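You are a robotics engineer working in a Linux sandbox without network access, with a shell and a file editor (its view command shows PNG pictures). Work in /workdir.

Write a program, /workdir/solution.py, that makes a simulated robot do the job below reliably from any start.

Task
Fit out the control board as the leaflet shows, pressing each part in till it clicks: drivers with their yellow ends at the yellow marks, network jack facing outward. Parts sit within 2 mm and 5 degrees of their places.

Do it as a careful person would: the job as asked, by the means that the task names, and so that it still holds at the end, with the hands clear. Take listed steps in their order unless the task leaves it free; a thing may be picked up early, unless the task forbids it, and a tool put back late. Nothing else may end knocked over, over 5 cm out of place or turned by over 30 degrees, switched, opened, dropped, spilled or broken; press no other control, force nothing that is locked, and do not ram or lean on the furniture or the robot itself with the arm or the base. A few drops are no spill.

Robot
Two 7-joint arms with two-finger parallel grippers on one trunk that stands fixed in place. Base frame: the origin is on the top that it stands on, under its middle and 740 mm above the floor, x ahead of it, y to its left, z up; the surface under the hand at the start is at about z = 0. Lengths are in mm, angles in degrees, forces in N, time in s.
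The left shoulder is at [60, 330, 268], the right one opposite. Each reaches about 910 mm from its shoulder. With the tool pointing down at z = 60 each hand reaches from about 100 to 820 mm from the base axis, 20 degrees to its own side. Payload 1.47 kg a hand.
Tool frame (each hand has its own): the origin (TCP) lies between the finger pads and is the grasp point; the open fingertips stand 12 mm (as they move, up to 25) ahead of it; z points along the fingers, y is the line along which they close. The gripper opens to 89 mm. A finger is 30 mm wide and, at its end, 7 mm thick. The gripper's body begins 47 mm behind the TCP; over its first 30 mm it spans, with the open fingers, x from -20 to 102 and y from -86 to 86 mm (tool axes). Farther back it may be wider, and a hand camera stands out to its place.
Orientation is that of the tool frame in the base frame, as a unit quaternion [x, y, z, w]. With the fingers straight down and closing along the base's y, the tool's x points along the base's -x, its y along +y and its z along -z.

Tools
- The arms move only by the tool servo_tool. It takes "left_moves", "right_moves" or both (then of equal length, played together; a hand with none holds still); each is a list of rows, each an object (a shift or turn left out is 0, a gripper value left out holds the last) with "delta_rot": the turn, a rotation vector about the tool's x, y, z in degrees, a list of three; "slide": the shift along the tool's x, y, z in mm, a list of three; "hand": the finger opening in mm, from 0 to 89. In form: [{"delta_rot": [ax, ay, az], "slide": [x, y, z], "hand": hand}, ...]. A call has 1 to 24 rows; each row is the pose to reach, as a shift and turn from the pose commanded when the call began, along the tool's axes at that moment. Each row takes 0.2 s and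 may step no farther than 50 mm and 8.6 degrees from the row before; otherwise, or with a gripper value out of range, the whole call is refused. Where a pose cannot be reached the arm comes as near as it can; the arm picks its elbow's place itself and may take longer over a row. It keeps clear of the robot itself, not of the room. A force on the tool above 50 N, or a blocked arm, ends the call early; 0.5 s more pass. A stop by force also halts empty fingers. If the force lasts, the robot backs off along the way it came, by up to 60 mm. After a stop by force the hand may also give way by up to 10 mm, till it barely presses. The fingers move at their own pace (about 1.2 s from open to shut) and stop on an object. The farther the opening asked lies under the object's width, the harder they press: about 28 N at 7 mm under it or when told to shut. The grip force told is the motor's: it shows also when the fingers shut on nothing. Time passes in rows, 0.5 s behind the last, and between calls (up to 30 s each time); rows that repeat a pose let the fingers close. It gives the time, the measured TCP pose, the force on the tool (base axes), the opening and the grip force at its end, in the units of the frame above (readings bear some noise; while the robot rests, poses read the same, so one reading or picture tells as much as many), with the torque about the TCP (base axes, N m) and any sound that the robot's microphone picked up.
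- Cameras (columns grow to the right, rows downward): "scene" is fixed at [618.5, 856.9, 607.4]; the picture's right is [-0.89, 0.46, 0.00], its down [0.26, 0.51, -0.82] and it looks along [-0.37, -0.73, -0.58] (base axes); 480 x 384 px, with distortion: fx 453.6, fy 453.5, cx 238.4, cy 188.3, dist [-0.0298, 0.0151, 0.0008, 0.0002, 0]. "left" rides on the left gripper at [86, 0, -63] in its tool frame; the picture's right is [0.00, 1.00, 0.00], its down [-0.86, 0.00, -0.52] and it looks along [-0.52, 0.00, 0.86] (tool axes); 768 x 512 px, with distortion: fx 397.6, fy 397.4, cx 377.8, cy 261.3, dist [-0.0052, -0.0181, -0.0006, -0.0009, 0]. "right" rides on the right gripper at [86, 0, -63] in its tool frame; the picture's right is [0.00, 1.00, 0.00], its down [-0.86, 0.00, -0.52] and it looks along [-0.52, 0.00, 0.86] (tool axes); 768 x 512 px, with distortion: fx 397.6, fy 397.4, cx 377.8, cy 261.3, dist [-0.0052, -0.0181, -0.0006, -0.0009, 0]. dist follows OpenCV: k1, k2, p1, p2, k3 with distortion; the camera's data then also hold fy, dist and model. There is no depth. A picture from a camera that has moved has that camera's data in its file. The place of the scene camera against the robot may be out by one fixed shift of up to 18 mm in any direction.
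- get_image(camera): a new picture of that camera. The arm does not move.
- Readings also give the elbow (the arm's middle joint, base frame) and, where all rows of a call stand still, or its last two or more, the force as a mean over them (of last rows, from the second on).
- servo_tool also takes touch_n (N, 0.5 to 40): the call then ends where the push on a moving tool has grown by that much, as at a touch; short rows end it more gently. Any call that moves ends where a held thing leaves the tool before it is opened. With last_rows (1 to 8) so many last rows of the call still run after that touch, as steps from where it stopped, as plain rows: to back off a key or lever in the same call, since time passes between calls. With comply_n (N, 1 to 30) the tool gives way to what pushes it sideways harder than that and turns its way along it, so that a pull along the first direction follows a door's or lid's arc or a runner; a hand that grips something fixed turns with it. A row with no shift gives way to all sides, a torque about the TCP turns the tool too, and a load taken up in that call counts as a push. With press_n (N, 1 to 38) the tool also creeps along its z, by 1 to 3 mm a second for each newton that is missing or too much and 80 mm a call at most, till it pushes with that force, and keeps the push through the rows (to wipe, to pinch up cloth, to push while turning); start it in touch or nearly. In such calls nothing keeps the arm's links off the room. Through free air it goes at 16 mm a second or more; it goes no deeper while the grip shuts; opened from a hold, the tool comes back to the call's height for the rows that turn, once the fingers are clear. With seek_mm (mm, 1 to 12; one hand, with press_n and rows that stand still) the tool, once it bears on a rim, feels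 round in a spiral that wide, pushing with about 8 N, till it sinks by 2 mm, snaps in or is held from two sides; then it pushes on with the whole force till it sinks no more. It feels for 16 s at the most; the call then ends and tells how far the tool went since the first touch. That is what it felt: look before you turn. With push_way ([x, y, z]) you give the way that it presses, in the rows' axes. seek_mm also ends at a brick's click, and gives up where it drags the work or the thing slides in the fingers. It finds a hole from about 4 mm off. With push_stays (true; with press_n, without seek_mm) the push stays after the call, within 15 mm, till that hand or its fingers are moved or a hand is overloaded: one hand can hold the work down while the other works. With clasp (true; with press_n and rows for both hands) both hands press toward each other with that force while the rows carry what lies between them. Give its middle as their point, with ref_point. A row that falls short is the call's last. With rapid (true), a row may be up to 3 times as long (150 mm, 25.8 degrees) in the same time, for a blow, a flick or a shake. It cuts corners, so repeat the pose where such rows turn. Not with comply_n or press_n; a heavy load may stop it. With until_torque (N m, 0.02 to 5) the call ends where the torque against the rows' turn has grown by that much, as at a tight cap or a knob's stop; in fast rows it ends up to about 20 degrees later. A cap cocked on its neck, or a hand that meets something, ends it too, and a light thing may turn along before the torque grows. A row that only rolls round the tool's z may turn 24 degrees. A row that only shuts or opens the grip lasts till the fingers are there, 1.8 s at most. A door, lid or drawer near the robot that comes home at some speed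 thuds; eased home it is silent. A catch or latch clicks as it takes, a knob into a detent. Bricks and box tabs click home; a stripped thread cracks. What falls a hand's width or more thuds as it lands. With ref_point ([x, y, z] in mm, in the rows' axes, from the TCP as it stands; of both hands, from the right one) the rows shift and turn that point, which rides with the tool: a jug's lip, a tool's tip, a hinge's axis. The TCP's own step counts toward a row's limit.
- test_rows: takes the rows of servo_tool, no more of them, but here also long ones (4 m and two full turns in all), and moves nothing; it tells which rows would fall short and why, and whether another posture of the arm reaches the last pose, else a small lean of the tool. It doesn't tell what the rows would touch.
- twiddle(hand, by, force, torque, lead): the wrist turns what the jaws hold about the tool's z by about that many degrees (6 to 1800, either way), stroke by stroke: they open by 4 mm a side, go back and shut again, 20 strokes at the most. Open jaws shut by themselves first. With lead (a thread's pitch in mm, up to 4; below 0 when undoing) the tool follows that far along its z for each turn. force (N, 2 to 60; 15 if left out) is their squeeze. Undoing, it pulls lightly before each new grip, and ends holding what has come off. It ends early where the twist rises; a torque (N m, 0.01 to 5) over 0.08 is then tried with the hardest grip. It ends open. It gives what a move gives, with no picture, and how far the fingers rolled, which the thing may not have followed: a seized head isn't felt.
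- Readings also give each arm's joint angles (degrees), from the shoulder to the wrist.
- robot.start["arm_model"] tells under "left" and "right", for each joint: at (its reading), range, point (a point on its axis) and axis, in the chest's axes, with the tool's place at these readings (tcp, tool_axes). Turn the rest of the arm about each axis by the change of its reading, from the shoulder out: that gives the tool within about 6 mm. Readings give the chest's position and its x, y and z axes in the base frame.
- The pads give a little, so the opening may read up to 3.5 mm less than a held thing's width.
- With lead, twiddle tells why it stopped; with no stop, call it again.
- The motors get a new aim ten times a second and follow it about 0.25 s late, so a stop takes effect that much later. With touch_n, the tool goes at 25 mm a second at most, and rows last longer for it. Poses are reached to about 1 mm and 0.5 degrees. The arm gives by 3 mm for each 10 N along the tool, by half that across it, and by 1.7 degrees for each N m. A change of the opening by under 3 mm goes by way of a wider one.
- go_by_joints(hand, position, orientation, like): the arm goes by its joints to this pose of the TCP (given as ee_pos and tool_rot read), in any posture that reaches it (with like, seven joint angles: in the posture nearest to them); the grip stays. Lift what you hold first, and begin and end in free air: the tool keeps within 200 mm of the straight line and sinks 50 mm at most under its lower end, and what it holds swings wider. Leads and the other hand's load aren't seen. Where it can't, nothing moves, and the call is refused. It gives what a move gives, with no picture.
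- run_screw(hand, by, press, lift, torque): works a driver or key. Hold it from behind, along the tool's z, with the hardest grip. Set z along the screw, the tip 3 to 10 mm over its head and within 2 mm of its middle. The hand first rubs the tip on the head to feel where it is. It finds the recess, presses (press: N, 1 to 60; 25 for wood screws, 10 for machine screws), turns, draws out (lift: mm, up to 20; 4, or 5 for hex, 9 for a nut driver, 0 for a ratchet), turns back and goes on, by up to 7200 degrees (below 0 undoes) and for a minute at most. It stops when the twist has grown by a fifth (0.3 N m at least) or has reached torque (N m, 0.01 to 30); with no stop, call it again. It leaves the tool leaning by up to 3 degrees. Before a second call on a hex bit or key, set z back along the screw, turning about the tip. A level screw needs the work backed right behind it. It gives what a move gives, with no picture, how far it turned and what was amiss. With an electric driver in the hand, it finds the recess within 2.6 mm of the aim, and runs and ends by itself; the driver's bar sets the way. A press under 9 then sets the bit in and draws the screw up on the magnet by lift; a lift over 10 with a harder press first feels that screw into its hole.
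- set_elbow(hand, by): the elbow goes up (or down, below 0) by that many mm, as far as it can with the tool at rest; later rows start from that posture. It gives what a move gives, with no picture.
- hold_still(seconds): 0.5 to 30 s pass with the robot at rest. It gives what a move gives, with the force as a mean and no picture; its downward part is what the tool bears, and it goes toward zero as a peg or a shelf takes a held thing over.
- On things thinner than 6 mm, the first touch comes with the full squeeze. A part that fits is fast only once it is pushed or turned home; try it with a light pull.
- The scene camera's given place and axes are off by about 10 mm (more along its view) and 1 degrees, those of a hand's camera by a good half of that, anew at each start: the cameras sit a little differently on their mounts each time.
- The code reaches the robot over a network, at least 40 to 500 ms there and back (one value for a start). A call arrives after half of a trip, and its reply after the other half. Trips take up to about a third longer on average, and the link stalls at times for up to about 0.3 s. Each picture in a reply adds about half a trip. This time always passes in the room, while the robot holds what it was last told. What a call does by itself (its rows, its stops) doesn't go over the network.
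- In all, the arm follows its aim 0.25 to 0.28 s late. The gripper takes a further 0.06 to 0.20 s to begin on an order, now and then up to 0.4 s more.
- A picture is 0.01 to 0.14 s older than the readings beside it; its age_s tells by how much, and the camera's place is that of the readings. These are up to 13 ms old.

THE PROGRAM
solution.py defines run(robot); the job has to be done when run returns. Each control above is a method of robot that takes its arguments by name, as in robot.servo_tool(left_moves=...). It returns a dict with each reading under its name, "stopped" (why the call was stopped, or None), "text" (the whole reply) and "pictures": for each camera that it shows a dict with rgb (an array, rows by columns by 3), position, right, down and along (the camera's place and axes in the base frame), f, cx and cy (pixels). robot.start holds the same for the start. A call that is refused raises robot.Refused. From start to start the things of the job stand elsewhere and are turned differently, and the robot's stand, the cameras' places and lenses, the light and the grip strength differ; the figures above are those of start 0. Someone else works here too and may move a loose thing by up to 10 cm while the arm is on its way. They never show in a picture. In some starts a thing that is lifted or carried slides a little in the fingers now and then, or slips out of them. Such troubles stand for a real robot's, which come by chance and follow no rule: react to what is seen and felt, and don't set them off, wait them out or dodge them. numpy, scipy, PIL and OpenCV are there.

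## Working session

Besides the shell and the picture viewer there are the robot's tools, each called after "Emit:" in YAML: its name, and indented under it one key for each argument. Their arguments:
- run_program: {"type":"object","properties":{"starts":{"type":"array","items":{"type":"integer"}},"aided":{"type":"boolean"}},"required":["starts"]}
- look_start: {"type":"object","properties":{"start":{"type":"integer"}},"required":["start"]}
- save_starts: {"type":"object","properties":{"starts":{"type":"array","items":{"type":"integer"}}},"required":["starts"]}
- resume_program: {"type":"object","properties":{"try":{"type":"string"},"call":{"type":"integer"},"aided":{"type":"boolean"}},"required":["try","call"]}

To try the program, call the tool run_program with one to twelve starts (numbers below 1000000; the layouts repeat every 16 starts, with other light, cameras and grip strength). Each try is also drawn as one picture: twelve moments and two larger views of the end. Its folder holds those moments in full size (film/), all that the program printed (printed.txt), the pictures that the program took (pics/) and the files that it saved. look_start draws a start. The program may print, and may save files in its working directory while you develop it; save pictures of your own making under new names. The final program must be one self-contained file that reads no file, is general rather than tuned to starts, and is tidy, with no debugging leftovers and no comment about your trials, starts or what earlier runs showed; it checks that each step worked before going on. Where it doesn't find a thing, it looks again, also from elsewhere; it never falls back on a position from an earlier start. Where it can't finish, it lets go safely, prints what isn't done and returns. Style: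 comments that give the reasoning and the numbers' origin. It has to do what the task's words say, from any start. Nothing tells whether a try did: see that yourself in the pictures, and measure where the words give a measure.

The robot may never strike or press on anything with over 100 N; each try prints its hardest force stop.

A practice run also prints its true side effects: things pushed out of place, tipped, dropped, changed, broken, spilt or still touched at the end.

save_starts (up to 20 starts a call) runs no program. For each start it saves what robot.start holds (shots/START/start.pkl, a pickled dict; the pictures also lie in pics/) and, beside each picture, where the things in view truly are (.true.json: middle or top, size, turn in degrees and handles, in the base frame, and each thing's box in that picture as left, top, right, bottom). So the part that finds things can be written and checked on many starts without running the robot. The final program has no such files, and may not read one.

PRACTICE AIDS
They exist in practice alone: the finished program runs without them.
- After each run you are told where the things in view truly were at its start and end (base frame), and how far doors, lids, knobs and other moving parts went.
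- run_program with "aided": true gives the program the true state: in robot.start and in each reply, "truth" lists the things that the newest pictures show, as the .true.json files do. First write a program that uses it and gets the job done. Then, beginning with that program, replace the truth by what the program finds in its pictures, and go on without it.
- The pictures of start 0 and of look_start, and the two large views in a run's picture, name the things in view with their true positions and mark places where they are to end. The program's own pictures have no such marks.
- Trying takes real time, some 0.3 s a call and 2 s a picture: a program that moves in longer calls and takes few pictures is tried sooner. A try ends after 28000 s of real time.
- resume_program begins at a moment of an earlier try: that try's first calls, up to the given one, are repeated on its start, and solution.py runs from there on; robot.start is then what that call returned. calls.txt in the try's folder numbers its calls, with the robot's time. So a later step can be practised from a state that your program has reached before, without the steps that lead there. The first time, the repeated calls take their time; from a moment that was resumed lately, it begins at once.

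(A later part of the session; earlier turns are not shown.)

```bash
cd /workdir && cat src/plan.py; cat tp.py lay.py build.py dev.py lg.py
```

```text
from scene import *

Grasp = namedtuple('Grasp', 'pose width area bite lever sort')
Hold = namedtuple('Hold', 'cost grasp place spare arm q', defaults=(None, None))
BACK, LIFT = Pose([0, 0, -55]), 45 * UP
HALF_TURN = Pose(R=turn([0, 0, 180]))
LEANS = (0, -7, 7, -15, 15, -25, 25, -35, 35, -45, 45)
SPARES = {2.0: 2.0, 3.0: 0.7, 4.0: 0.2, 5.0: 0.0}


@cache
def thickness(shape, axis):
    """Points on a 0.5 mm grid across an axis, with the ends of the part along the axis at each."""
    across = np.delete(range(3), axis)
    grid = np.array(list(product(*(np.arange(shape.lo[:, k].min() + 0.25, shape.hi[:, k].max(), 0.5) for k in across))))
    inside = ((grid[:, None] > shape.lo[:, across]) & (grid[:, None] < shape.hi[:, across])).all(2)
    grid, inside = grid[inside.any(1)], inside[inside.any(1)]
    return np.insert(grid, axis, 0, 1), np.where(inside, shape.lo[:, axis], np.inf).min(1), np.where(inside, shape.hi[:, axis], -np.inf).max(1)


def pinches(shape, axis, z, offset, depths):
    """The grasps along an axis with the fingers pointing along z, their tips at these depths."""
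    cells, lo, hi = thickness(shape, axis)
    y = np.eye(3)[axis]
    x = np.cross(y, z)
    origin = (shape.middle @ x + offset) * x
    inside = np.minimum(15 - np.abs((cells - origin) @ x), depths[:, None] - cells @ z)
    low, high = np.where(inside > -0.7, lo, np.inf).min(1), np.where(inside > -0.7, hi, -np.inf).max(1)
    touched = (inside > 0) & (lo < low[:, None] + 0.8) & (hi > high[:, None] - 0.8)
    bites, counts = (inside * touched).max(1), touched.sum(1)
    for k in np.flatnonzero((bites > 1.6) & (counts > 30)):
        width = round(high[k] - low[k], 1)
        pose = Pose(origin + (low[k] + high[k]) / 2 * y + (depths[k] - tip(max(width, 16))) * z, np.c_[x, y, z])
        yield Grasp(pose, width, counts[k] / 4, bites[k], np.linalg.norm(cells[touched[k], :2].mean(0)), (axis, *z.round(2), round(offset / 8)))


def grasps(shape, pose, leans=LEANS, across=1.5, along=1.5):
    """The ways to take hold from above of a part that lies so."""
    down, floor = -pose.R[2], pose(shape.corners)[:, 2].min() + 0.6
    for axis, y in enumerate(np.eye(3)):
        if abs(down @ y) > 0.75:
            continue
        for z in turn(np.outer(leans, y)) @ unit(down - (down @ y) * y):
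            x, nearest = np.cross(y, z), (shape.corners @ z).min()
            offsets = np.arange(15 + np.ptp(shape.corners @ x) / 2 - 3, 2, -across)
            for offset in np.r_[0, offsets, -offsets] if down @ z > 0.64 else []:
                lowest = pose((shape.middle @ x + offset) * x + shape.middle * y)[2] - 15 * abs(down @ x) - (shape.bulk[12 + axis] + 12) * abs(down @ y)
                deepest = min((lowest - floor) / (down @ z), nearest + 14)
                if deepest > nearest + 1.6:
                    yield from pinches(shape, axis, z, offset, np.arange(deepest, nearest + 1.6, -along))


def tilt(tool):
    return np.degrees(np.arccos(np.clip(-tool.R[2, 2], -1, 1)))


def strain(q):
    """How awkward postures are: a wrist turned aside or an arm near its full stretch."""
    return 0.3 * np.abs(q[..., 4]) + 2 * np.maximum(np.radians(75) - q[..., 3], 0) + 3 * np.maximum(np.radians(22) - q[..., 5], 0)


def pick_cost(grasp, lean):
    return 15 / min(grasp.area, 100) + 4 / min(grasp.bite, 8) + 0.025 * lean + 0.1 * abs(grasp.sort[-1])


def press_cost(grasp, lean):
    return 60 / min(grasp.area, 140) + 8 / min(grasp.bite, 10) + 0.08 * lean + 0.2 * grasp.lever


def cheapest(items, sort):
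    """The cheapest item of each sort, in the order of their cost."""
    best = {}
    for item in sorted(items, key=lambda item: item[0]):
        best.setdefault(sort(item), item)
    return list(best.values())


def hand_gaps(givers, taker, part=np.s_[:6], whole=np.s_[:6]):
    """Room between the two hands on one part."""
    mine = np.array([placed(hand_solids(grasp.width + 7, grasp.width)[part], grasp.pose) for grasp in givers])
    return clearance(mine, placed(hand_solids(taker.width + 8, taker.width)[whole], taker.pose), 6.0)


class Planner:
    def __init__(self, scene, arms):
        self.scene, self.arms = scene, arms

    def fingered(self, options, thing, rating, sink=0.0):
        """For each (place of the part, grasp) a hold, or None where the fingers have no room."""
        tools, obstacles = [place * grasp.pose for place, grasp in options], self.scene.obstacles([thing], fine=True)[1:]
        todo, holds = np.array([k for k, tool in enumerate(tools) if tilt(tool) < 51], int), [None] * len(options)
        for spare, cost in SPARES.items():
            if len(todo):
                fingers = np.array([carried(hand_solids(options[k][1].width + 2 * spare, options[k][1].width, 0.5 * spare - 1)[:6], tools[k].R, tools[k].p - sink * UP) for k in todo])
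                todo = todo[clearance(fingers, obstacles, 1.0) > 0.7]
            for k in todo:
                holds[k] = Hold(cost + rating(options[k][1], tilt(tools[k])), options[k][1], options[k][0], spare)
        return holds

    def reached(self, arm, holds, side, thing):
        """For each hold the arm's posture, with its camera on that side, or None if it does not get there and away."""
        holds = [hold._replace(grasp=hold.grasp._replace(pose=hold.grasp.pose * side), arm=arm) for hold in holds]
        if not holds:
            return []
        tools, obstacles, body = [hold.place * hold.grasp.pose for hold in holds], arm.surroundings([thing]), hand_solids(40)[6:]
        q = arm.chain.solve(tools)
        room = arm.room_for(q, obstacles, body)
        for away in (lambda tool: tool * BACK, lambda tool: tool.moved(LIFT)):
            todo = np.flatnonzero(room > 6)
            if len(todo):
                room[todo] = np.minimum(room[todo], arm.room_for(arm.chain.solve([away(tools[k]) for k in todo], q[todo]), obstacles, body))
        return [hold._replace(cost=hold.cost + strain(posture) + 15 / gap - 0.5 + self.grudge(arm, tool), q=posture) if gap > 6 else None
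                for hold, tool, posture, gap in zip(holds, tools, q, room)]

    def grudge(self, arm, tool):
        """What has failed before is tried again only if there is no other way."""
        return 2.0 * sum(who is arm and apart(old.p, tool.p) < 30 and np.abs(old.R - tool.R).max() < 0.2 for who, old in self.scene.failures)

    def picks(self, thing):
        return list(filter(None, self.fingered([(thing.pose, grasp) for grasp in grasps(thing.shape, thing.pose)], thing, pick_cost)))

    def direct(self, thing, seat, picks):
        options = [(pick, way) for pick in picks for way in thing.kind.turns if pick.grasp.area > 25 and tilt(seat * pick.grasp.pose) < 27]
        fittings = self.fingered([(seat * way, pick.grasp) for pick, way in options], thing, press_cost, 1.5)
        pairs = cheapest([(pick.cost + fitting.cost, pick, fitting, way) for (pick, way), fitting in zip(options, fittings) if fitting],
                         lambda pair: (pair[1].grasp.sort, pair[3]))
        plans = []
        for arm, side in product(self.arms, (Pose(), HALF_TURN)):
            both = zip(*(self.reached(arm, [pair[k] for pair in pairs], side, thing) for k in (1, 2)))
            plans += [(pick.cost + fitting.cost + 0.2 * arm.parked(), pick, fitting) for pick, fitting in both if pick and fitting]
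        return min(plans, key=lambda plan: plan[0], default=None)

    def handover(self, thing, seat, picks):
        picks = cheapest([pick for pick in picks if pick.grasp.pose.R[2, 2] > -0.6], lambda pick: (pick.grasp.sort, round(pick.grasp.pose.inv().p[0], 1)))
        upright = [grasp for grasp in grasps(thing.shape, seat, [0], 6, 0.8) if grasp.area > 40 and grasp.bite > 4 and grasp.lever < 4]
        pairs = []
        for fitting in filter(None, self.fingered([(seat * way, grasp) for grasp in upright for way in thing.kind.turns], thing, press_cost, 1.5) if picks else []):
            gaps = hand_gaps([pick.grasp for pick in picks], fitting.grasp)
            pairs += [(pick.cost + fitting.cost, pick, fitting) for pick, gap in zip(picks, gaps) if gap > 0.6]
        pairs = cheapest(pairs, lambda pair: (pair[1].grasp.sort[:-1], pair[2].grasp.sort[0], pair[2].place.R[0, 0]))
        plans = []
        for arm in self.arms:
            givers = [self.reached(arm, [pair[1] for pair in pairs], side, thing) for side in (Pose(), HALF_TURN)]
            takers = [self.reached(arm.other, [pair[2] for pair in pairs], side, thing) for side in (Pose(), HALF_TURN)]
            plans += [(pick.cost + fitting.cost + 2, pick, fitting) for one, other in product(givers, takers) for pick, fitting in zip(one, other)
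                      if pick and fitting and min(hand_gaps([pick.grasp], fitting.grasp, np.s_[6:], np.s_[:]), hand_gaps([pick.grasp], fitting.grasp, np.s_[:], np.s_[6:])) > 5]
        found = []
        for cost, pick, fitting in cheapest(plans, lambda plan: (plan[1].arm, *(plan[1].grasp.pose.R.T @ plan[2].grasp.pose.R).round(2).ravel()))[:16]:
            if not found or cost < min(plan[0] for plan in found):
                found += [(cost + meeting[0], pick, fitting) for meeting in islice(self.meetings(pick, fitting, thing), 1)]
        return min(found, key=lambda plan: plan[0], default=None)

    def meetings(self, pick, fitting, thing):
        """Postures in which one hand can take the part from the other, best first: (cost, giver's joints, taker's joints)."""
        giver, taker, chance = pick.arm, fitting.arm, np.random.default_rng(0)
        a, b = pick.grasp.pose.R[:, 2], fitting.grasp.pose.R[:, 2]
        toward = unit(taker.chain.points[0] - giver.chain.points[0])
        level = Rotation.align_vectors([-UP, toward], [a + b, a - b])[0].as_matrix()
        spots, n = self.free_spots(self.scene.board.p, [thing])[:80], 1500
        R = turn(chance.uniform(-110, 110, n)[:, None] * UP) @ turn(chance.normal(size=(n, 3)) * [20, 20, 0]) @ level
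        p = spots[chance.integers(len(spots), size=n)] + chance.uniform(60, 150, n)[:, None] * UP
        places, obstacles = [Pose(*args) for args in zip(p, R)], np.vstack([self.scene.obstacles([thing]), LOW])
        qa, qb = (hold.arm.chain.solve([place * hold.grasp.pose for place in places]) for hold in (pick, fitting))
        costs = np.nan_to_num(strain(qa) + strain(qb) + p[:, 2] / 200, nan=99)
        for k in np.argsort(costs)[:min(200, (costs < 99).sum())]:
            sweeps = [np.vstack([q, hold.arm.chain.solve([places[k] * hold.grasp.pose * BACK], q)]) for hold, q in ((pick, qa[k]), (fitting, qb[k]))]
            if all(arm.room_for(mine, np.vstack([obstacles, arm.other.body(theirs[0], NOTHING)]), hand_solids(40)).min() > 22
                   for arm, mine, theirs in ((giver, *sweeps), (taker, *sweeps[::-1]))):
                yield costs[k] - 0.3, qa[k], qb[k]

    def free_spots(self, near, without):
        """Bare places on the bench, first those that are near and that both arms reach with ease."""
        spots = self.scene.cells(420) * [1, 1, 0]
        posts = carried(block(-15, 15, -15, 15, 0, 100, 35), np.tile(np.eye(3), (len(spots), 1, 1)), spots)
        spots = spots[clearance(posts, self.scene.obstacles(without)[1:], 5.0) > 0]
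        reach = np.array([apart(spots, arm.chain.points[0]) for arm in self.arms])
        return spots[np.argsort(apart(spots, near) + 5 * np.abs(reach - np.clip(reach, 260, 560)).sum(0))]

    def set_down(self, arm, thing, grasp):
        """The best way to put a held part on a free spot, or None."""
        spots = self.free_spots(thing.middle, [])[:8]
        options = [(Pose(spot + (height + 0.6) * UP, yaw @ R) * Pose(-thing.shape.middle), grasp) for R, height in rests(thing.shape)
                   if tilt(Pose(R=R) * grasp.pose) < 51 for spot in spots for yaw in turn(np.arange(0, 360, 30)[:, None] * UP)]
        holds = filter(None, self.reached(arm, list(filter(None, self.fingered(options, thing, lambda grasp, lean: 0.03 * lean))), Pose(), thing))
        return min(holds, key=lambda hold: hold.cost + 0.2 * apart(spots, hold.place(thing.shape.middle)).argmin(), default=None)

    def fitting(self, thing, seat):
        """(cost, pick, fitting), or None if the part cannot be fitted from where it lies."""
        picks = self.picks(thing)
        plan = self.direct(thing, seat, picks)
        if plan is None or plan[0] > 8:
            plan = min(filter(None, (plan, self.handover(thing, seat, picks))), key=lambda plan: plan[0], default=None)
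        log('plan', thing.kind.name, plan and (round(plan[0], 1), show(plan[1]), show(plan[2])))
        return plan

    def shifting(self, thing):
        """(pick, set-down) that takes the part to a free spot, or None."""
        picks = cheapest(self.picks(thing), lambda pick: pick.grasp.sort)
        picks = [pick for arm, side in product(self.arms, (Pose(), HALF_TURN)) for pick in self.reached(arm, picks, side, thing) if pick]
        for pick in sorted(picks, key=lambda pick: pick.cost)[:10]:
            if set_down := self.set_down(pick.arm, thing, pick.grasp):
                log('shift', thing.kind.name, show(pick), show(set_down))
                return pick, set_down
        return None


def show(hold):
    g = hold.grasp
    return '%s c%.1f w%.1f a%.0f b%.1f lev%.1f sp%.0f tilt%.0f tcp%s q%s' % (hold.arm.side[0], hold.cost, g.width, g.area, g.bite, g.lever, hold.spare, tilt(hold.place * g.pose), g.pose.p.round(1), np.degrees(hold.q).round())
# offline planner test on true layouts
import sys;sys.path[:0]=['/workdir/src','/workdir']
from dev import *
from job import *
from lay import layout
LAB=pickle.load(open('lab.pkl','rb'))
NM={'blue motor driver':BLUE_DRIVER,'red motor driver':RED_DRIVER,'blue fuse':BLUE_FUSE,'red fuse':RED_FUSE,'network module':NETWORK_MODULE,'terminal block':TERMINAL_BLOCK,'fuse cover':FUSE_COVER}
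def world(s):
    class R:start=pickle.load(open(f'shots/{s}/start.pkl','rb'))
    J=Job(R);sc=J.scene;T=layout(s)
    sc.board=Pose([282.7,148.7,15.6] if s in(5,7,11,13) else [353.5,219.5,15.6],turn([0,0,-135]))
    for t in T:
        P=Pose([*t['centre'][:2],0],turn([0,0,t['yaw']]))
        if 'leaflet' in t['name']:sc.sheet=P*LEANING
        elif 'rack' in t['name']:sc.rack=P
        elif t['name'] in NM:
            k=NM[t['name']];L=[Pose(p,R_) for n,p,R_,ids,q in LAB.get(s,[]) if n==t['name'] and apart(Pose(p,R_)(k.shape.middle),np.array(t['centre']))<8]
            if t['tilt']>10:
                P=L[-1] if L else Pose([*t['centre'][:2],laid(k.shape,turn([0,90,0]))[1]],P.R@laid(k.shape,turn([0,90,0]))[0])*Pose(-k.shape.middle)
            else:P.p[2]=max(t['foot_top_z'][0],0)
            sc.things.append(Thing(k,P))
    for a in J.arms:a.q=a.parking
    return J
if __name__=='__main__':
  for s in eval(sys.argv[1]):
    J=world(s);sc=J.scene;print('== start',s)
    for k,place in STEPS:
        T=[t for t in sc.loose() if t.kind is k]
        if not T:continue
        seat=sc.board*Pose(place);t0=time.time();msg=[];log.sink=lambda *a:msg.append(a)
        p=J.planner.fitting(T[0],seat)
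        if not p:J.planner.shifting(T[0])
        if len(sys.argv)>2 or not p or msg[0][2][0]>(5.5):print(T[0].middle.round(),'%.1fs'%(time.time()-t0),*[str(m).replace('  ',' ').replace('. ',' ').replace("'",'') for m in msg],p and p[1].arm is not p[2].arm and [np.degrees(q).round().astype(int) for q in next(J.planner.meetings(p[1],p[2],T[0]))[1:]])
        T[0].pose=seat;T[0].seated=True
import pickle,json,glob,numpy as np
def layout(s):
    T=[]
    def note(L):
        for t in L or []:
            if not any(u['name']==t['name'] and np.linalg.norm(np.subtract(u['centre'],t['centre']))<20 for u in T):T.append(t)
    for f in glob.glob(f'shots/{s}/**/*.true.json',recursive=True):
        j=json.load(open(f));note(j if isinstance(j,list) else j.get('things'))
    try:
        for l in pickle.load(open(f'runs/014_start{s}/log.pkl','rb'))['log']:note(l['truth'])
    except FileNotFoundError:pass
    return sorted(T,key=lambda t:t['name'])
if __name__=='__main__':
  for s in range(16):
    print(s,'; '.join('%s(%d,%d,%d) y%d%s'%(''.join(w[0] for w in t['name'].split())+t['name'].split()[-1][1:3],*t['centre'],t['yaw'],' T%d z%s'%(t['tilt'],t['foot_top_z']) if t['tilt'] or t['foot_top_z'][0]>1 else '') for t in layout(s)))
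import re,sys
parts=[open(f'/workdir/src/{n}.py').read() for n in 'g models edges vision motion scene plan job'.split()]
src='\n\n'.join(re.sub(r'^from (g|models|edges|vision|motion|scene|plan|job) import \*\n','',p,flags=re.M).strip('\n')+'\n' for p in parts)
src='import sys;sys.path[:0]=["/workdir"];import dev\n'+src+'\n_run=run\ndef run(robot):dev.wrap(robot,_run,globals())\n'
open('/workdir/solution.py','w').write(src)
# development wrapper: logs to log.txt and records replies for offline replay
import os
os.environ['OMP_NUM_THREADS']=os.environ['OPENBLAS_NUM_THREADS']='1'
import pickle,time,traceback,resource,numpy as np,cv2
cv2.setNumThreads(1)
np.set_printoptions(precision=2,suppress=True,linewidth=250,legacy='1.25')
def strip(r):
    r=dict(r);r['pictures']={k:{a:b for a,b in v.items() if a!='rgb'} for k,v in (r.get('pictures') or {}).items()};return r
class Rec:
    def __init__(s,robot):s.r=robot;s.start=robot.start;s.Refused=robot.Refused;s.calls=[];s.t=0;s.truth=None;s.f=open('log.txt','w')
    def __getattr__(s,name):
        def call(**k):
            try:r=getattr(s.r,name)(**k)
            except s.Refused as e:s.calls.append((name,k,str(e)));raise
            s.calls.append((name,k,strip(r)));s.t=r.get('time',s.t);s.truth=r.get('truth') if name=='get_image' else s.truth
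            x=[l for l in r['text'].split('\n') if l and not l.startswith(('left_','right_','time','chest','stops so','left joints allow','right joints allow'))] if name!='get_image' else []
            if x:s.log('   >>',name,x)
            return r
        return call
    def log(s,*a):print('%6.1f #%d'%(s.t,len(s.calls)),*a,file=s.f,flush=True)
def hook(G):
    Job,log=G['Job'],G['log'];old=Job.refit
    def refit(self,arm,photos):
        T=self.robot.truth;m=arm.load.middle;R=arm.load.pose.R
        if T:
            t=min(T,key=lambda t:np.linalg.norm(t['centre']-m));log('  TRUE in hand',(t['centre']-m)@arm.pose.R,'tilt %d/%.0f yaw %d/%.0f'%(t['tilt'],np.degrees(np.arccos(R[2,2])),t['yaw'],np.degrees(np.arctan2(R[1,0],R[0,0]))))
        return old(self,arm,photos)
    Job.refit=refit
def wrap(robot,main,G):
    R=Rec(robot);G['log'].sink=R.log;t=time.process_time();hook(G)
    try:main(R)
    except BaseException:R.log(traceback.format_exc());raise
    finally:
        R.log('END cpu %.0f mem %d'%(time.process_time()-t,resource.getrusage(0).ru_maxrss/1024));pickle.dump(dict(start=strip(robot.start),calls=R.calls),open('rec.pkl','wb'))
# python lg.py run [from] [to] [pattern]
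import sys,re,glob
d=glob.glob('runs/'+sys.argv[1].replace('_','_start'))[0];a=int(sys.argv[2]) if len(sys.argv)>2 else 0;b=int(sys.argv[3]) if len(sys.argv)>3 else 99999;pat=sys.argv[4] if len(sys.argv)>4 else ''
for l in open(d+'/log.txt'):
    m=re.match(r'\s*[\d.]+ #(\d+)',l)
    if m and not a<=int(m[1])<=b:continue
    if '   each' in l or not re.search(pat,l):continue
    l=re.sub(r'stopped in row \d+ \(\w+ hand\): ','',l);l=re.sub(r"; the commanded pose[^\"'\n\]]*",'',l);l=l.replace('the force on the tool changed by as much as was asked','touch').replace('it sank and bears again, or is held from two sides','sank').replace('array','')
    l=re.sub(r'\["(left|right) joints allow.*','',l);l=re.sub(r'(\d\.\d\d)\d+',r'\1',l);l=re.sub(r' +',' ',l).replace('[ ','[').replace(' ]',']').replace(',','')
    if l.strip().endswith('>> servo_tool ["touch"]'):continue
    print(l.strip()[:260])
```

```bash
cd /workdir && cat src/scene.py
```

```text
from vision import *
from motion import *
from collections import namedtuple


class Kind:
    def __init__(self, name, shape, either_way=False, twin=None, inner=None):
        self.name, self.shape, self.inner = name, shape, inner or shape
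        self.turns = [Pose(), Pose(R=turn([0, 0, 180]))] if either_way else [Pose()]
        self.twin = twin and Pose(shape.middle, turn(twin)) * Pose(-shape.middle)


BLUE_DRIVER, RED_DRIVER = Kind('blue driver', driver(BLUE)), Kind('red driver', driver(RED))
BLUE_FUSE, RED_FUSE = Kind('blue fuse', fuse(SKY), True), Kind('red fuse', fuse(RED), True)
NETWORK_MODULE = Kind('network module', NETWORK)
FUSE_COVER = Kind('fuse cover', COVER, True, (180, 0, 0), HOLLOW_COVER)
TERMINAL_BLOCK = Kind('terminal block', TERMINAL, False, (0, 0, 180))
STEPS = [(BLUE_DRIVER, (-57, 24, 2.4)), (BLUE_DRIVER, (-27, 24, 2.4)), (BLUE_DRIVER, (3, 24, 2.4)), (RED_DRIVER, (33, 24, 2.4)),
         (NETWORK_MODULE, (-8, -26, 2.4)), (BLUE_FUSE, (-48, -28, 2.9)), (RED_FUSE, (-68, -28, 2.9)), (FUSE_COVER, (-58, -28, 0)),
         (TERMINAL_BLOCK, (34, -34, 1.4)), (TERMINAL_BLOCK, (64, -34, 1.4))]
SOCKET_TOP, PCB_TOP = 9.0, 15.6
Family = namedtuple('Family', 'kinds area contrast height')
FAMILIES = [Family({RED_DRIVER: RED, RED_FUSE: RED}, 25, 0.2, 9), Family({BLUE_DRIVER: BLUE, NETWORK_MODULE: NAVY, BLUE_FUSE: SKY}, 30, 0.2, 9),
            Family({TERMINAL_BLOCK: GREEN}, 85, 0.2, 11), Family({FUSE_COVER: SMOKE, NETWORK_MODULE: SHINY}, 280, 0.09, 15)]
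STEEP, GLARE = 0.57, 0.96
TRUNK = np.array([block(-15, 15, -15, 15, -30, 8, 36), block(-45, 42, -32, 32, 38, 88), block(-105, 70, -28, 28, 86, 105),
                  rod((-15, 0, 102), (-150, 0, 780), 25)])


def placed(solids, pose):
    return carried(solids, pose.R, pose.p)


class Thing:
    def __init__(self, kind, pose):
        self.kind, self.shape, self.pose, self.seated, self.held = kind, kind.shape, pose, False, False

    @property
    def middle(self):
        return self.pose(self.shape.middle)


class Hint:
    """A patch of colour that nothing known explains."""

    def __init__(self, middle, family, fits, distance):
        self.middle, self.family, self.fits, self.distance = middle, family, fits, distance


def apart(a, b):
    return np.linalg.norm((a - b)[..., :2], axis=-1)


def hidden(points, eye, solids):
    return cast(solids, eye, unit(points - eye))[0] < np.linalg.norm(points - eye, axis=1) - 2


def in_view(points, camera, solids):
    x, y, z = camera.inv()(points).T
    steepness = unit(camera.p - points)[:, 2]
    good = (np.abs(x) < 0.85 * z) & (np.abs(y) < 0.55 * z) & (steepness > STEEP + 0.05) & (steepness < GLARE)
    if len(solids):
        good[good] = ~hidden(points[good], camera.p, solids)
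    return good


class Scene:
    def __init__(self):
        self.board = self.sheet = self.rack = None
        self.things, self.hints, self.dismissed, self.failures, self.unseen = [], [], [], [], np.zeros((0, 3))

    def loose(self):
        return [thing for thing in self.things if not thing.seated and not thing.held]

    def furniture(self):
        """(solids, material) of the bench and the leaflet"""
        if self.board is None:
            return [(block(-2000, 2000, -2000, 2000, -100, 0), TABLE)]
        bench = Pose(self.board.p * [1, 1, 0], self.board.R)
        items = [(placed(block(-560, 900, -370, 400, -100, 0), bench), TABLE), (placed(block(-900, 900, 400, 500, 0, 1500), bench), UNKNOWN)]
        if self.sheet:
            items += [(placed(SHEET.solids, self.sheet), PAPER), (placed(EASEL, self.sheet * LEANING.inv()), UNKNOWN)]
        return items

    def shapes(self, without):
        return [(shape, pose, None) for shape, pose in ((BOARD, self.board), (RACK_SHAPE, self.rack)) if pose and shape not in without] + [
            (thing.shape, thing.pose, thing) for thing in self.things if thing not in without]

    def contents(self, without=()):
        """Solids, with the material and the owner of each."""
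        items = [(np.reshape(solids, (-1, 16)), material, None) for solids, material in self.furniture()]
        items += [(placed(shape.solids, pose), shape.material, thing) for shape, pose, thing in self.shapes(without)]
        return (np.vstack([solids for solids, _, _ in items]), np.concatenate([np.broadcast_to(m, len(solids)) for solids, m, _ in items]),
                [thing for solids, _, thing in items for _ in solids])

    def look(self, photo, without=()):
        solids, materials, owners = self.contents(without)
        look = Look(photo, solids, materials)
        look.owners = owners + [None] * (len(photo.robot) + 1)
        return look

    def obstacles(self, without=(), fine=False):
        solids = [solids for solids, _ in self.furniture()] + [TRUNK]
        if self.sheet is None:
            solids.append(block(230, 2000, -2000, 2000, 0, 275))
        solids += [placed(shape.solids if fine else shape.bulk, pose) for shape, pose, thing in self.shapes(without) if not (thing and thing.held)]
        for x, y, z in (hint.middle for hint in self.hints):
            solids.append(block(x - 12, x + 12, y - 12, y + 12, 0, z + 12, 8))
        return np.vstack(solids)

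    def on_board(self, point, margin=0):
        return (np.abs(self.board.inv()(point)[:2]) < BOARD.hi[1, :2] + margin).all()

    def on_bench(self, points):
        return (np.abs(self.board.inv()(points)[..., :2]) < (540, 340)).all(-1) & (points[..., 0] > -50)

    def cells(self, radius):
        """A grid of points over the bench round the board."""
        steps = np.arange(-radius, radius + 1, 30)
        points = self.board([(u, v, 12) for u in steps for v in steps])
        return points[self.on_bench(points) & (apart(points, self.board.p) < radius)]

    def spot_hints(self, look):
        photo, found = look.photo, []
        known = np.array([owner is not None for owner in look.owners])[look.which]
        shrunk = lambda mask, size: cv2.erode(mask.view(np.uint8), np.ones((size, size))) > 0
        open_view = shrunk(~known & (look.material != UNKNOWN) & (look.material != PAPER), 7) & photo.stands_out()
        for family in FAMILIES:
            fits = {kind: photo.fits(colour) for kind, colour in family.kinds.items()}
            new = (np.max(list(fits.values()), 0) > look.fit + 0.45) & (shrunk(look.material == TABLE, 9) if FUSE_COVER in fits else open_view)
            new = cv2.morphologyEx(new.view(np.uint8), cv2.MORPH_OPEN, np.ones((2, 2)))
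            count, labels = cv2.connectedComponents(cv2.dilate(new, np.ones((5, 5))))
            ys, xs = np.nonzero(new)
            for label in range(1, count):
                y, x = ys[labels[ys, xs] == label], xs[labels[ys, xs] == label]
                depth, ray = np.median(look.depth[y, x]), photo.rays([x.mean(), y.mean()])[0]
                area = len(y) * (depth / photo.lens[0]) ** 2
                if family.area < area < 3500 and -ray[2] > STEEP and photo.contrast(y, x) > family.contrast:
                    hint = Hint(photo.pose.p + ray * (depth + family.height / ray[2]), family, {kind: fit[y, x].mean() for kind, fit in fits.items()}, depth)
                    if self.on_bench(hint.middle):
                        found.append(hint)
        return found

    def shows(self, look, point, radius=10):
        """Whether nothing hides the place."""
        points = point + radius * np.array([[0, 0, 0], [1, 0, 0], [-1, 0, 0], [0, 1, 0], [0, -1, 0]])
        pixels = look.photo.project(points)
        if not look.photo.inside(pixels, 10).all():
            return False
        x, y = pixels.astype(int).T
        return (look.depth[y, x] > np.linalg.norm(points - look.photo.pose.p, axis=1) - 25).all()

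    def unexplained(self, hints):
        return [hint for hint in hints if not any(apart(hint.middle, thing.middle) < 0.8 * thing.shape.radius for thing in self.things if not thing.held)
                and not any(apart(hint.middle, old.middle) < 12 and hint.family is old.family for old in self.dismissed)]

    def cross_off(self, photo):
        self.unseen = self.unseen[~in_view(self.unseen, photo.pose, np.vstack([self.contents()[0], photo.robot]))]

    def dismiss(self, hint):
        self.dismissed.append(hint)
        self.hints = self.unexplained(self.hints)

    def lose(self, thing):
        """Its pose is no longer known; what is left is a hint to look there."""
        self.things.remove(thing)
        family = next(family for family in FAMILIES if thing.kind in family.kinds)
        spot = thing.middle * [1, 1, 0] + UP * (family.height + PCB_TOP * self.on_board(thing.middle))
        self.hints.append(Hint(spot, family, {kind: float(kind is thing.kind) for kind in family.kinds}, np.inf))
        self.dismissed = [hint for hint in self.dismissed if apart(hint.middle, spot) > 60]

    def confirm(self, thing, photo):
        """Whether the photo shows the thing where it is thought to be."""
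        match = Match(thing.shape, [self.look(photo, [thing])], thing.pose, (1.5, 1.5, 1.5, 3, 3, 3))
        moved = photo.project(match.pose(thing.shape.corners)) - photo.project(thing.pose(thing.shape.corners))
        off = np.linalg.norm(moved, axis=1).mean() * np.linalg.norm(thing.middle - photo.pose.p) / photo.lens[0]
        log('confirm', thing.kind.name, match.pose.since(thing.pose), 'off %.2f score %.0f area %.0f support %.2f' % (off, match.score, match.area, match.support))
        return off < 1.3 and match.score > 0.25 * match.area and match.support > 0.4

    def entry(self, thing, seat):
        """How far above its seat a part begins to meet what is there."""
        lifts = np.arange(0, 30, 0.5)
        bulks = np.array([placed(thing.shape.bulk, seat.moved(UP * lift)) for lift in lifts])
        return lifts[np.argmax(clearance(bulks, self.obstacles([thing], fine=True), 1.0) > 0)]

    def update(self, photo):
        """Forget what is gone and note what is new."""
        look = self.look(photo)
        for thing in self.loose():
            pixels = np.array([owner is thing for owner in look.owners])[look.which]
            if self.shows(look, thing.middle) and pixels.sum() > 60 and look.fit[pixels].mean() < 0.25:
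                log('gone', thing.kind.name, thing.middle, look.fit[pixels].mean())
                self.things.remove(thing)
                return self.update(photo)
        self.cross_off(photo)
        found = self.unexplained(self.spot_hints(look))
        alike = lambda a, b: a.family is b.family and apart(a.middle, b.middle) < 22

        def outdated(hint):
            sight = photo.pose.p - hint.middle
            if np.linalg.norm(sight) > max(hint.distance, 260) or not self.shows(look, hint.middle):
                return False
            x, y = photo.project(hint.middle).astype(int)
            bare = look.fit[y - 8:y + 9, x - 8:x + 9].mean() > 0.5 and STEEP < unit(sight)[2] < GLARE
            return bare or any(alike(hint, new) for new in found)

        self.hints = [hint for hint in self.hints if not outdated(hint)]
        self.hints += [new for new in found if not any(alike(new, old) for old in self.hints)]
        return found

    def identify(self, photos, spot, kinds):
        looks = [self.look(photo) for photo in photos]
        kind, match = max(((kind, locate(kind.shape, looks, spot)) for kind in kinds), key=lambda pair: pair[1].score * (1 + pair[1].support))
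        log('identify', spot, kind.name, match)
        each = np.array([rate(kind.shape, [look], match.pose.R[None], match.pose(kind.shape.middle)[None]) for look in looks])[..., 0]
        log('   each', each.ravel())
        if match.score < 0.4 * match.area or match.support < 0.4 or (each[:, 0] < 0.1 * each[:, 1]).any() or each[:, 1].min() < 25:
            return None
        thing = Thing(kind, right_way_round(kind, looks, match.pose, LEVEL))
        self.things.append(thing)
        self.hints = self.unexplained(self.hints)
        return thing

    def find_board(self, photo):
        looks = [self.look(photo, [BOARD])]
        green = cv2.blur(np.float32(photo.fits(PCB) - photo.fits(UNKNOWN) > 0.5), (61, 61))
        y, x = np.unravel_index(green.argmax(), green.shape)
        R = turn(np.arange(0, 360, 0.5)[:, None] * UP)
        p = photo.on_level([x, y], PCB_TOP) + BOARD.middle + np.random.default_rng(0).normal(size=(len(R), 3)) * [25, 25, 0]
        pose = search(BOARD, looks, R, p, (20, 20, 3, 0, 0, 8))
        options = [self.place_board(looks, pose * Pose(R=turn([0, 0, yaw]))) for yaw in (0, 180)]
        match = max(options, key=lambda match: match.support)
        log('board', options)
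        if match.support > 0.5 and match.area > 12000:
            self.board = Pose([*match.pose.p[:2], PCB_TOP], laid(BOARD, match.pose.R)[0])

    def place_board(self, looks, pose):
        pose = search(BOARD, looks, pose.R[None], pose(BOARD.middle)[None], (5, 5, 5, 0.5, 0.5, 1))
        return Match(BOARD, looks, pose, (10, 10, 10, 2, 2, 2), (6, 4, 3, 2, 1.5))

    def find_fixture(self, shape, photos, standing, yaws):
        looks, chance = [self.look(photo, [shape]) for photo in photos], np.random.default_rng(0)
        R = turn(chance.uniform(*yaws, 2500)[:, None] * UP) @ self.board.R @ standing.R
        p = self.board(chance.uniform((-400, -250, 0), (400, 380, 0), (len(R), 3)))
        p[:, 2] = standing(shape.middle)[2]
        pose = search(shape, looks, R, p, (20, 20, 0, 0, 0, 8))
        pose = search(shape, looks, pose.R @ np.array([np.eye(3), turn([0, 0, 90 * (shape is RACK_SHAPE)])]), np.tile(pose(shape.middle), (2, 1)), (4, 4, 0, 0, 0, 2))
        match = Match(shape, looks, pose, (5, 5, 0.1, 0.05, 0.05, 3), (6, 4, 3, 2))
        log('fixture', match)
        return match.pose if match.score > 0.4 * match.area > 1500 else None

    def find_fixtures(self, photos):
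        self.sheet = None
        self.sheet = self.find_fixture(SHEET, photos, LEANING, (-35, 35))
        self.rack = self.find_fixture(RACK_SHAPE, photos, Pose(), (0, 90))

    def calibrate(self, arms, photos):
        """photos: (arm, photo)"""
        measured = []
        for arm, photo in photos:
            match = self.place_board([self.look(photo, [BOARD])], self.board)
            if match.support > 0.5 and match.area > 12000:
                spread = 4 * np.linalg.inv(match.information) + np.diag(np.square([0.15, 0.15, 0.2, 0.04, 0.04, 0.04]))
                measured.append((arm, photo.told, photo.pose.inv() * match.pose, np.linalg.inv(spread)))
        sigma = np.array([8, 8, 8, 1, 1, 1] * 2 + [50, 50, 0.01, 0.001, 0.001, 10])
        for round_ in range(5):
            H, g, misses = np.diag(sigma ** -2), np.zeros(18), []
            g[:12] = -np.concatenate([arm.mount.since(Pose()) for arm in arms]) / sigma[:12] ** 2
            for arm, told, in_camera, weight in measured:
                k, camera = 6 * arms.index(arm), told * arm.mount
                seen = camera * in_camera
                miss, J = seen.since(self.board), np.c_[np.zeros((6, 12)), -np.eye(6)]
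                J[:3, k:k + 3] = J[3:, k + 3:k + 6] = camera.R
                J[:3, k + 3:k + 6] = np.radians(np.cross(camera.R.T, seen.p - camera.p).T)
                weight = weight / (1 + (round_ > 1) * (miss @ weight @ miss) / 20)
                H, g = H + J.T @ weight @ J, g - J.T @ weight @ miss
                misses.append(miss)
            step = np.linalg.solve(H, g)
            for k, arm in enumerate(arms):
                arm.mount = arm.mount * Pose().moved(step[6 * k:6 * k + 6])
            self.board = self.board.moved(step[12:])
        for arm, photo in photos:
            photo.pose = photo.told * arm.mount
        log('calibrated', len(measured), len(photos), self.board, [arm.mount.since(Pose()) for arm in arms], np.std(misses, 0))
        return [sum(arm is who for who, *_ in measured) for arm in arms]


def right_way_round(kind, looks, pose, slack):
    if not kind.twin:
        return pose
    options = [Match(kind.shape, looks, option, np.array(slack) / 10) for option in (pose, pose * kind.twin)]
    merit = [match.score - 2 * unevenness(kind.inner, looks, match.pose) for match in options]
    log('twin', merit)
    return options[np.argmax(merit)].pose
```

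```bash
cd /workdir && cat src/vision.py src/edges.py
```

```text
from edges import *

GREY = np.array([0.07, -0.03])
#          purest tint,  least share of it, with glare,  spread, brightness from, to
PALETTE = {UNKNOWN: ((0.07, -0.04), 0.0, 1.0, 0.025, -3.0, 1.5),
           TABLE: ((-0.008, 0.004), 0.78, 0.0, 0.010, -2.2, 0.6),
           PCB: ((-0.28, -0.23), 0.3, 0.85, 0.025, -2.0, 0.9),
           PLATE: ((0.102, -0.103), 0.3, 0.8, 0.022, -1.5, 0.9),
           BLACK: ((0.00, -0.10), 0.0, 1.0, 0.045, -3.0, -0.9),
           RACK: ((0.055, -0.022), 0.0, 1.0, 0.013, -2.0, -0.2),
           SHINY: ((0.07, -0.05), 0.0, 1.0, 0.035, -0.9, 1.5),
           MIRROR: ((-0.02, 0.11), 0.0, 1.0, 0.035, -1.5, -0.3),
           PAPER: ((0.03, -0.13), 0.0, 1.0, 0.035, -1.4, 0.9),
           SMOKE: ((0.022, -0.012), 0.25, 0.7, 0.011, -0.9, 0.5),
           YELLOW: ((0.21, -0.27), 0.4, 0.4, 0.045, -0.7, 0.9),
           GREEN: ((-0.32, -0.32), 0.4, 0.3, 0.028, -1.8, 0.6),
           NAVY: ((-0.05, 0.27), 0.2, 0.5, 0.020, -1.5, 0.1),
           BLUE: ((-0.12, 0.33), 0.35, 0.4, 0.035, -1.3, 0.1),
           SKY: ((-0.19, 0.14), 0.5, 0.4, 0.060, -1.6, 0.7),
           RED: ((0.65, -0.03), 0.25, 0.4, 0.035, -1.4, 0.7)}
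TINTS, LIGHTS = np.linspace(-0.5, 0.75, 256), np.linspace(-3, 1.5, 46)


@cache
def fitness():
    tints = np.stack(np.meshgrid(TINTS, TINTS, indexing='ij'), -1).reshape(-1, 2) - GREY
    by_tint, by_light = [], []
    for material in MATERIALS:
        purest, least, glare, spread, darkest, brightest = PALETTE[material]
        way = purest - GREY
        share = tints @ way / (way @ way)
        near = lambda lowest: 1 / (1 + (np.linalg.norm(tints - np.clip(share, lowest, 1)[:, None] * way, axis=1) / spread) ** 4)
        by_tint.append(np.maximum(near(least), glare * near(0)))
        by_light.append(0.25 + 0.75 / (1 + ((LIGHTS - np.clip(LIGHTS, darkest, brightest)) / 0.25) ** 2))
    return np.float32(by_tint), np.float32(by_light)


def rung(values, ladder):
    return np.clip((values - ladder[0]) / (ladder[1] - ladder[0]) + 0.5, 0, len(ladder) - 1).astype(np.int32)


def table_colour(rgb):
    pixels = rgb[::4, ::4].reshape(-1, 3) + 1.0
    red, green, blue = pixels.T
    bluish = (blue > 1.17 * red) & (blue < 1.7 * red) & (green > 1.05 * red) & (blue > 0.98 * green) & (blue < 250) & (green > 50)
    if bluish.mean() < 0.08:
        return None
    pixels = pixels[bluish]
    return np.median(pixels / pixels[:, 1:2], axis=0) * np.median(pixels[:, 1])


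@cache
def ray_grid(lens, width, height):
    return np.float32(undistort(lens, np.stack(np.meshgrid(np.arange(0.5, width, 2), np.arange(0.5, height, 2)), -1)))


class Photo(View):
    def __init__(self, picture, mount, table, robot):
        super().__init__(picture, mount)
        self.table, self.robot = np.float32(table), robot

    @property
    def tones(self):
        return self.rgb.astype(np.float32)

    @cached_property
    def colours(self):
        colour = cv2.GaussianBlur(self.tones, (0, 0), 0.7) / self.table + 0.03
        red, green, blue = cv2.split(colour)
        total = red + green + blue
        tint = rung((red - green) / total, TINTS) * len(TINTS) + rung((blue - green) / total, TINTS)
        return tint.astype(np.uint16), rung(np.log(np.maximum(np.maximum(red, green), blue)), LIGHTS).astype(np.uint8)

    def fits(self, material, where=np.s_[:, :]):
        (by_tint, by_light), (tint, light) = fitness(), self.colours
        return by_tint[material, tint[where]] * by_light[material, light[where]]

    def stands_out(self):
        """Pixels whose tint differs from that of their surroundings."""
        around = cv2.resize(cv2.medianBlur(np.ascontiguousarray(self.rgb[4::8, 4::8]), 17), self.rgb.shape[1::-1]) / self.table + 0.03
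        here = cv2.GaussianBlur(self.tones, (0, 0), 1.0) / self.table + 0.03
        return np.abs(here / here.sum(2, keepdims=True) - around / around.sum(2, keepdims=True)).sum(2) > 0.07

    def contrast(self, y, x):
        """How sharply the colour changes at the rim of a patch of pixels."""
        lo, hi = np.maximum([y.min() - 8, x.min() - 8], 0), (y.max() + 9, x.max() + 9)
        tones = np.log(self.rgb[lo[0]:hi[0], lo[1]:hi[1]] + np.float32(15))
        patch = np.zeros(tones.shape[:2], np.uint8)
        patch[y - lo[0], x - lo[1]] = 1
        rim = cv2.morphologyEx(patch, cv2.MORPH_GRADIENT, np.ones((3, 3))) > 0
        step = cv2.morphologyEx(cv2.GaussianBlur(tones, (0, 0), 1.0), cv2.MORPH_GRADIENT, np.ones((5, 5)))
        return np.median(np.linalg.norm(step[rim], axis=1))

    @cached_property
    def grain(self):
        tones = cv2.GaussianBlur(np.sqrt(self.tones), (0, 0), 0.7)
        gx, gy = (cv2.Sobel(tones, -1, *order, scale=1 / 8) for order in ((1, 0), (0, 1)))
        xx, yy, xy = (cv2.transform(a * b, np.ones((1, 3))) for a, b in ((gx, gx), (gy, gy), (gx, gy)))
        return cv2.GaussianBlur(np.dstack([yy - xx, -2 * xy]) / (xx + yy + 0.02)[..., None], (0, 0), 0.8).astype(np.float16)


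class Look:
    """A photo with what would show in it were the thing sought not there."""

    def __init__(self, photo, solids, materials):
        self.photo, self.solids = photo, np.vstack([solids, photo.robot])
        height, width = photo.rgb.shape[:2]
        rays = ray_grid(photo.lens, width, height) @ np.float32(photo.pose.R.T)
        depth, which, _ = cast(self.solids, photo.pose.p, rays)
        whole = lambda a: a.reshape(height // 2, width // 2).repeat(2, 0).repeat(2, 1)
        self.which = whole(which.astype(np.int16))
        self.material = whole(np.r_[materials, [UNKNOWN] * (len(photo.robot) + 1)].astype(np.uint8)[which])
        self.depth, self.fit = whole(np.float32(depth)), photo.fits(self.material)


@cache
def sight_lines(shape):
    k = np.arange(200) + 0.5
    z, angle = 1 - k / 100, k * np.pi * (1 + 5 ** 0.5)
    directions = np.c_[np.sqrt(1 - z * z) * np.cos(angle), np.sqrt(1 - z * z) * np.sin(angle), z]
    points, open_to = np.vstack([shape.skin[0], shape.edges[0]]), []
    for eye in shape.middle + directions * 10 * shape.radius:
        far = np.linalg.norm(points - eye, axis=1)
        open_to.append(cast(shape.solids[shape.material != UNKNOWN], eye, unit(points - eye))[0] > far - 0.3)
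    return directions, np.array(open_to)


def rate(shape, looks, R, p, budget=80000):
    """(score, area seen) of each pose; p is the place of the shape's middle"""
    directions, open_to = sight_lines(shape)
    (patches, normals, material), (middles, halves) = shape.skin, shape.edges
    share = min(1.0, max(budget / len(R), 150) / open_to.shape[1])
    chosen = np.flatnonzero(np.arange(open_to.shape[1]) * 0.618034 % 1 < share)
    points = np.float32(np.vstack([patches, middles]) - shape.middle)
    score, seen = np.zeros(len(R)), np.zeros(len(R))
    for look in looks:
        photo = look.photo
        eye = np.einsum('nij,ni->nj', R, photo.pose.p - p)
        n, k = np.nonzero(open_to[(eye @ directions.T).argmax(1)][:, chosen])
        world = (points[chosen] @ np.float32(R).transpose(0, 2, 1))[n, k] + p[n]
        k, pixels = chosen[k], photo.project(world)
        x, y = np.clip(pixels + 0.5, 0, photo.last).astype(int).T
        sight = eye[n] - points[k]
        far = np.sqrt(np.einsum('ij,ij->i', sight, sight))
        shows = photo.inside(pixels) & (look.depth[y, x] > far - 2)
        i = np.flatnonzero(shows & (k < len(patches)))
        area = np.maximum(np.einsum('ij,ij->i', sight[i], normals[k[i]]), 0) / far[i]
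        score += np.bincount(n[i], area * (photo.fits(material[k[i]], (y[i], x[i])) - look.fit[y[i], x[i]]), len(R))
        seen += np.bincount(n[i], area, len(R))
        i = np.flatnonzero(shows & (k >= len(patches)))
        run = np.einsum('nij,nj->ni', R[n[i]], halves[k[i] - len(patches)])
        dx, dy = (photo.project(world[i] + run) - pixels[i]).T
        grain, length = photo.grain[y[i], x[i]], np.hypot(dx, dy) + 1e-6
        along = (grain[:, 0] * (dx * dx - dy * dy) + grain[:, 1] * 2 * dx * dy) / length ** 2
        score += np.bincount(n[i], shape.step / 3 * 2 * length * far[i] / photo.lens[0] * (along - 0.3), len(R))
    return score / share, seen / share


def search(shape, looks, R, p, spread, axes=np.eye(3)):
    """Best pose near the given ones."""
    chance, spread = np.random.default_rng(0), np.array(spread, float)
    score = rate(shape, looks, R, p)[0]
    for keep in (300, 120, 60, 30, 16, 8, 4):
        best = np.argsort(-score)[:keep]
        R, p, tries = R[best], p[best], max(6, 150 // len(best))
        change = (chance.normal(size=(len(best), tries, 2, 3)) * spread.reshape(2, 3)) @ axes.T
        change[:, 0] = 0
        R = (turn(change[:, :, 1].reshape(-1, 3)).reshape(len(best), tries, 3, 3) @ R[:, None]).reshape(-1, 3, 3)
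        p = (p[:, None] + change[:, :, 0]).reshape(-1, 3)
        score = rate(shape, looks, R, p)[0]
        best = score.reshape(-1, tries).argmax(1) + tries * np.arange(len(best))
        R, p, score, spread = R[best], p[best], score[best], spread * 0.75
    k = score.argmax()
    return Pose(p[k], R[k]) * Pose(-shape.middle)


@cache
def rests(shape):
    """The ways in which it can lie on a flat surface: (rotation, height of its middle)."""
    volume = shape.solids[:, 12:15].prod(1)
    centre = volume @ shape.solids[:, :3] / volume.sum()
    planes = np.unique(ConvexHull(shape.corners).equations.round(4), axis=0)
    ways = []
    for normal, offset in zip(planes[:, :3], planes[:, 3]):
        foot = centre - (centre @ normal + offset) * normal
        if (planes[:, :3] @ foot + planes[:, 3]).max() < 0.02:
            ways.append((Rotation.align_vectors([-UP], [normal])[0].as_matrix(), -(shape.middle @ normal + offset)))
    return ways


class Match:
    def __init__(self, shape, looks, pose, slack, reaches=(3, 2, 1.5)):
        self.pose, self.support, self.information = fit_edges(shape, pose, [(look.photo, look.solids) for look in looks], slack, reaches)
        self.score, self.area = (a[0] for a in rate(shape, looks, self.pose.R[None], self.pose(shape.middle)[None]))

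        self.sure = self.support > 0.72 and self.score > 0.7 * self.area > 0

    def __repr__(self):
        return '%s score %.0f area %.0f support %.2f' % (self.pose, self.score, self.area, self.support)


FLAT, LEVEL, FREE = (3, 3, 0.15, 0.05, 0.05, 8), (3, 3, 3, 1.5, 1.5, 8), (3, 3, 3, 8, 8, 8)
QUARTER_TURNS = Rotation.create_group('O').as_matrix()


def laid(shape, R):
    """The nearest way of lying, and the height of the middle in it."""
    lying, height = max(rests(shape), key=lambda way: way[0][2] @ R[2])
    return Rotation.align_vectors([UP], [R @ lying[2]])[0].as_matrix() @ R, height


def locate(shape, looks, spot):
    chance = np.random.default_rng(1)
    R = np.array([yaw @ lying for lying, _ in rests(shape) for yaw in turn(np.arange(0, 360, 6)[:, None] * UP)])
    pose = search(shape, looks, R, spot + chance.normal(size=(len(R), 3)), (2.5, 2.5, 2.5, 0, 0, 9))
    middle = pose(shape.middle)
    R, heights = map(np.array, zip(*(laid(shape, R) for R in pose.R @ QUARTER_TURNS)))
    on_table = middle[2] < laid(shape, pose.R)[1] + 4
    p = np.tile(middle, (len(R), 1))
    if on_table:
        p[:, 2] = heights
    pose = search(shape, looks, R, p, (1.5, 1.5, 0 if on_table else 1.5, 0, 0, 4))
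    lying = Match(shape, looks, pose, FLAT if on_table else LEVEL)
    if lying.sure:
        return lying
    R = Rotation.random(1200, chance).as_matrix()
    pose = search(shape, looks, R, middle + chance.normal(size=(len(R), 3)), (2, 2, 2, 10, 10, 10))
    pose = search(shape, looks, pose.R @ QUARTER_TURNS, np.tile(pose(shape.middle), (24, 1)), (1, 1, 1, 4, 4, 4))
    leaning = Match(shape, looks, pose, FREE)
    tipped = np.linalg.norm(leaning.pose.since(lying.pose)[3:]) > 5 or abs(leaning.pose(shape.middle)[2] - lying.pose(shape.middle)[2]) > 2
    return leaning if tipped and leaning.score > 1.08 * lying.score and leaning.support > lying.support + 0.1 else lying


def unevenness(shape, looks, pose):
    """Area in mm2 whose brightness is out of line with the rest of its face."""
    total, solids = 0.0, carried(shape.solids, pose.R, pose.p)
    for look in looks:
        photo, corners = look.photo, look.photo.project(pose(shape.corners))
        lo, hi = np.clip([corners.min(0), corners.max(0)], 0, photo.last).astype(int)
        x, y = np.mgrid[lo[0]:hi[0] + 1, lo[1]:hi[1] + 1].reshape(2, -1)
        depth, which, face = cast(solids, photo.pose.p, photo.rays(np.c_[x, y]))
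        label = np.where(depth < look.depth[y, x] + 2, shape.material[which] * 3 + face, -1)
        light = LIGHTS[photo.colours[1][y, x]]
        for region in (label == k for k in np.unique(label[(label >= 0) & (which >= 0)])):
            region &= which >= 0
            total += np.minimum(np.abs(light[region] - np.median(light[region])) / 0.4, 1) @ (depth[region] / photo.lens[0]) ** 2
    return total
from models import *

NOTHING = np.zeros((0, 16))


def visible_edges(view, shape, pose, others):
    middles, halves = shape.edges
    points = pose(middles)
    pixels = view.project(points)
    along = view.project(pose(middles + halves)) - pixels
    length = np.linalg.norm(along, axis=1)
    which = np.flatnonzero(view.inside(pixels, 6) & (length > 0.7))
    if not len(which):
        return which
    solids = np.vstack([carried(shape.solids, pose.R, pose.p), others])
    material = np.r_[shape.material, np.full(len(others) + 1, -1)]
    sight, aside = points[which] - view.pose.p, 0.8 * along[which, ::-1] * [1, -1] / length[which, None]
    rays = np.vstack([unit(sight), view.rays(pixels[which] + aside), view.rays(pixels[which] - aside)])
    depth, solid, face = (a.reshape(3, -1) for a in cast(solids, view.pose.p, rays))
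    depth = np.minimum(depth - np.linalg.norm(sight, axis=1), 100)
    differ = (material[solid[1]] != material[solid[2]]) | (face[1] != face[2]) | (np.abs(depth[1] - depth[2]) > 2.5)
    return which[differ & (depth[0] > -0.3) & (depth.min(0) > -6)]


def nearest_edges(view, points, ends, reach):
    pixels = view.project(points)
    along = view.project(ends) - pixels
    across = unit(along[:, ::-1] * [1, -1])
    steps = np.arange(-reach - 1, reach + 1.01, 0.5)
    grid = pixels[:, None, None] + steps[:, None, None] * across[:, None, None] + np.linspace(-0.7, 0.7, 5)[:, None] * along[:, None, None]
    profile = cv2.remap(view.tones, grid.reshape(len(points), -1, 2).astype(np.float32), None, cv2.INTER_CUBIC, borderMode=cv2.BORDER_REPLICATE)
    profile = profile.reshape(len(points), len(steps), 5, 3).mean(2)
    slope = np.linalg.norm(profile[:, 2:] - profile[:, :-2], axis=2)
    before, peak, after = slope[:, :-2], slope[:, 1:-1], slope[:, 2:]
    offset = steps[2:-2] + 0.25 * (before - after) / np.minimum(before - 2 * peak + after, -1e-6)
    merit = np.sqrt(peak) * np.exp(-0.5 * (steps[2:-2] / (0.6 * reach)) ** 2) * ((peak >= before) & (peak >= after) & (peak > 2.5))
    best = np.arange(len(points)), merit.argmax(1)
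    found = merit[best] > 0
    shift = np.stack([((view.project(points + 0.01 * e) - pixels) * across).sum(1) / 0.01 for e in np.eye(3)], 1)
    return shift, np.where(found, offset[best], 0), np.where(found, peak[best], 0)


def fit_edges(shape, pose, looks, slack, reaches=(4, 3, 2, 1.5)):
    prior = np.diag(1 / np.square(slack)) if np.ndim(slack) == 1 else slack
    start, (middles, halves) = pose, shape.edges
    for reach in reaches:
        rows = []
        for view, others in looks:
            seen = visible_edges(view, shape, pose, others)
            if len(seen):
                points = pose(middles[seen])
                shift, offset, strength = nearest_edges(view, points, pose(middles[seen] + halves[seen]), reach)
                rows.append(np.c_[shift, np.radians(np.cross(points - pose.p, shift)), offset, strength])
        if not rows:
            return start, 0.0, np.zeros((6, 6))
        rows = np.vstack(rows)
        J, offset, strength, step = rows[:, :6], rows[:, 6], rows[:, 7], np.zeros(6)
        for scale in np.geomspace(reach, reach / 4, 6):
            weight = np.minimum(strength / 20, 1) / (1 + ((offset - J @ step) / scale) ** 2) ** 2 / (scale + 0.3) ** 2
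            information = J.T @ (J * weight[:, None])
            step = np.linalg.solve(information + prior, J.T @ (weight * offset) - prior @ pose.since(start))
        pose = pose.moved(step)
    return pose, np.mean((np.abs(offset - J @ step) < 0.7) & (strength > 4)), information
```

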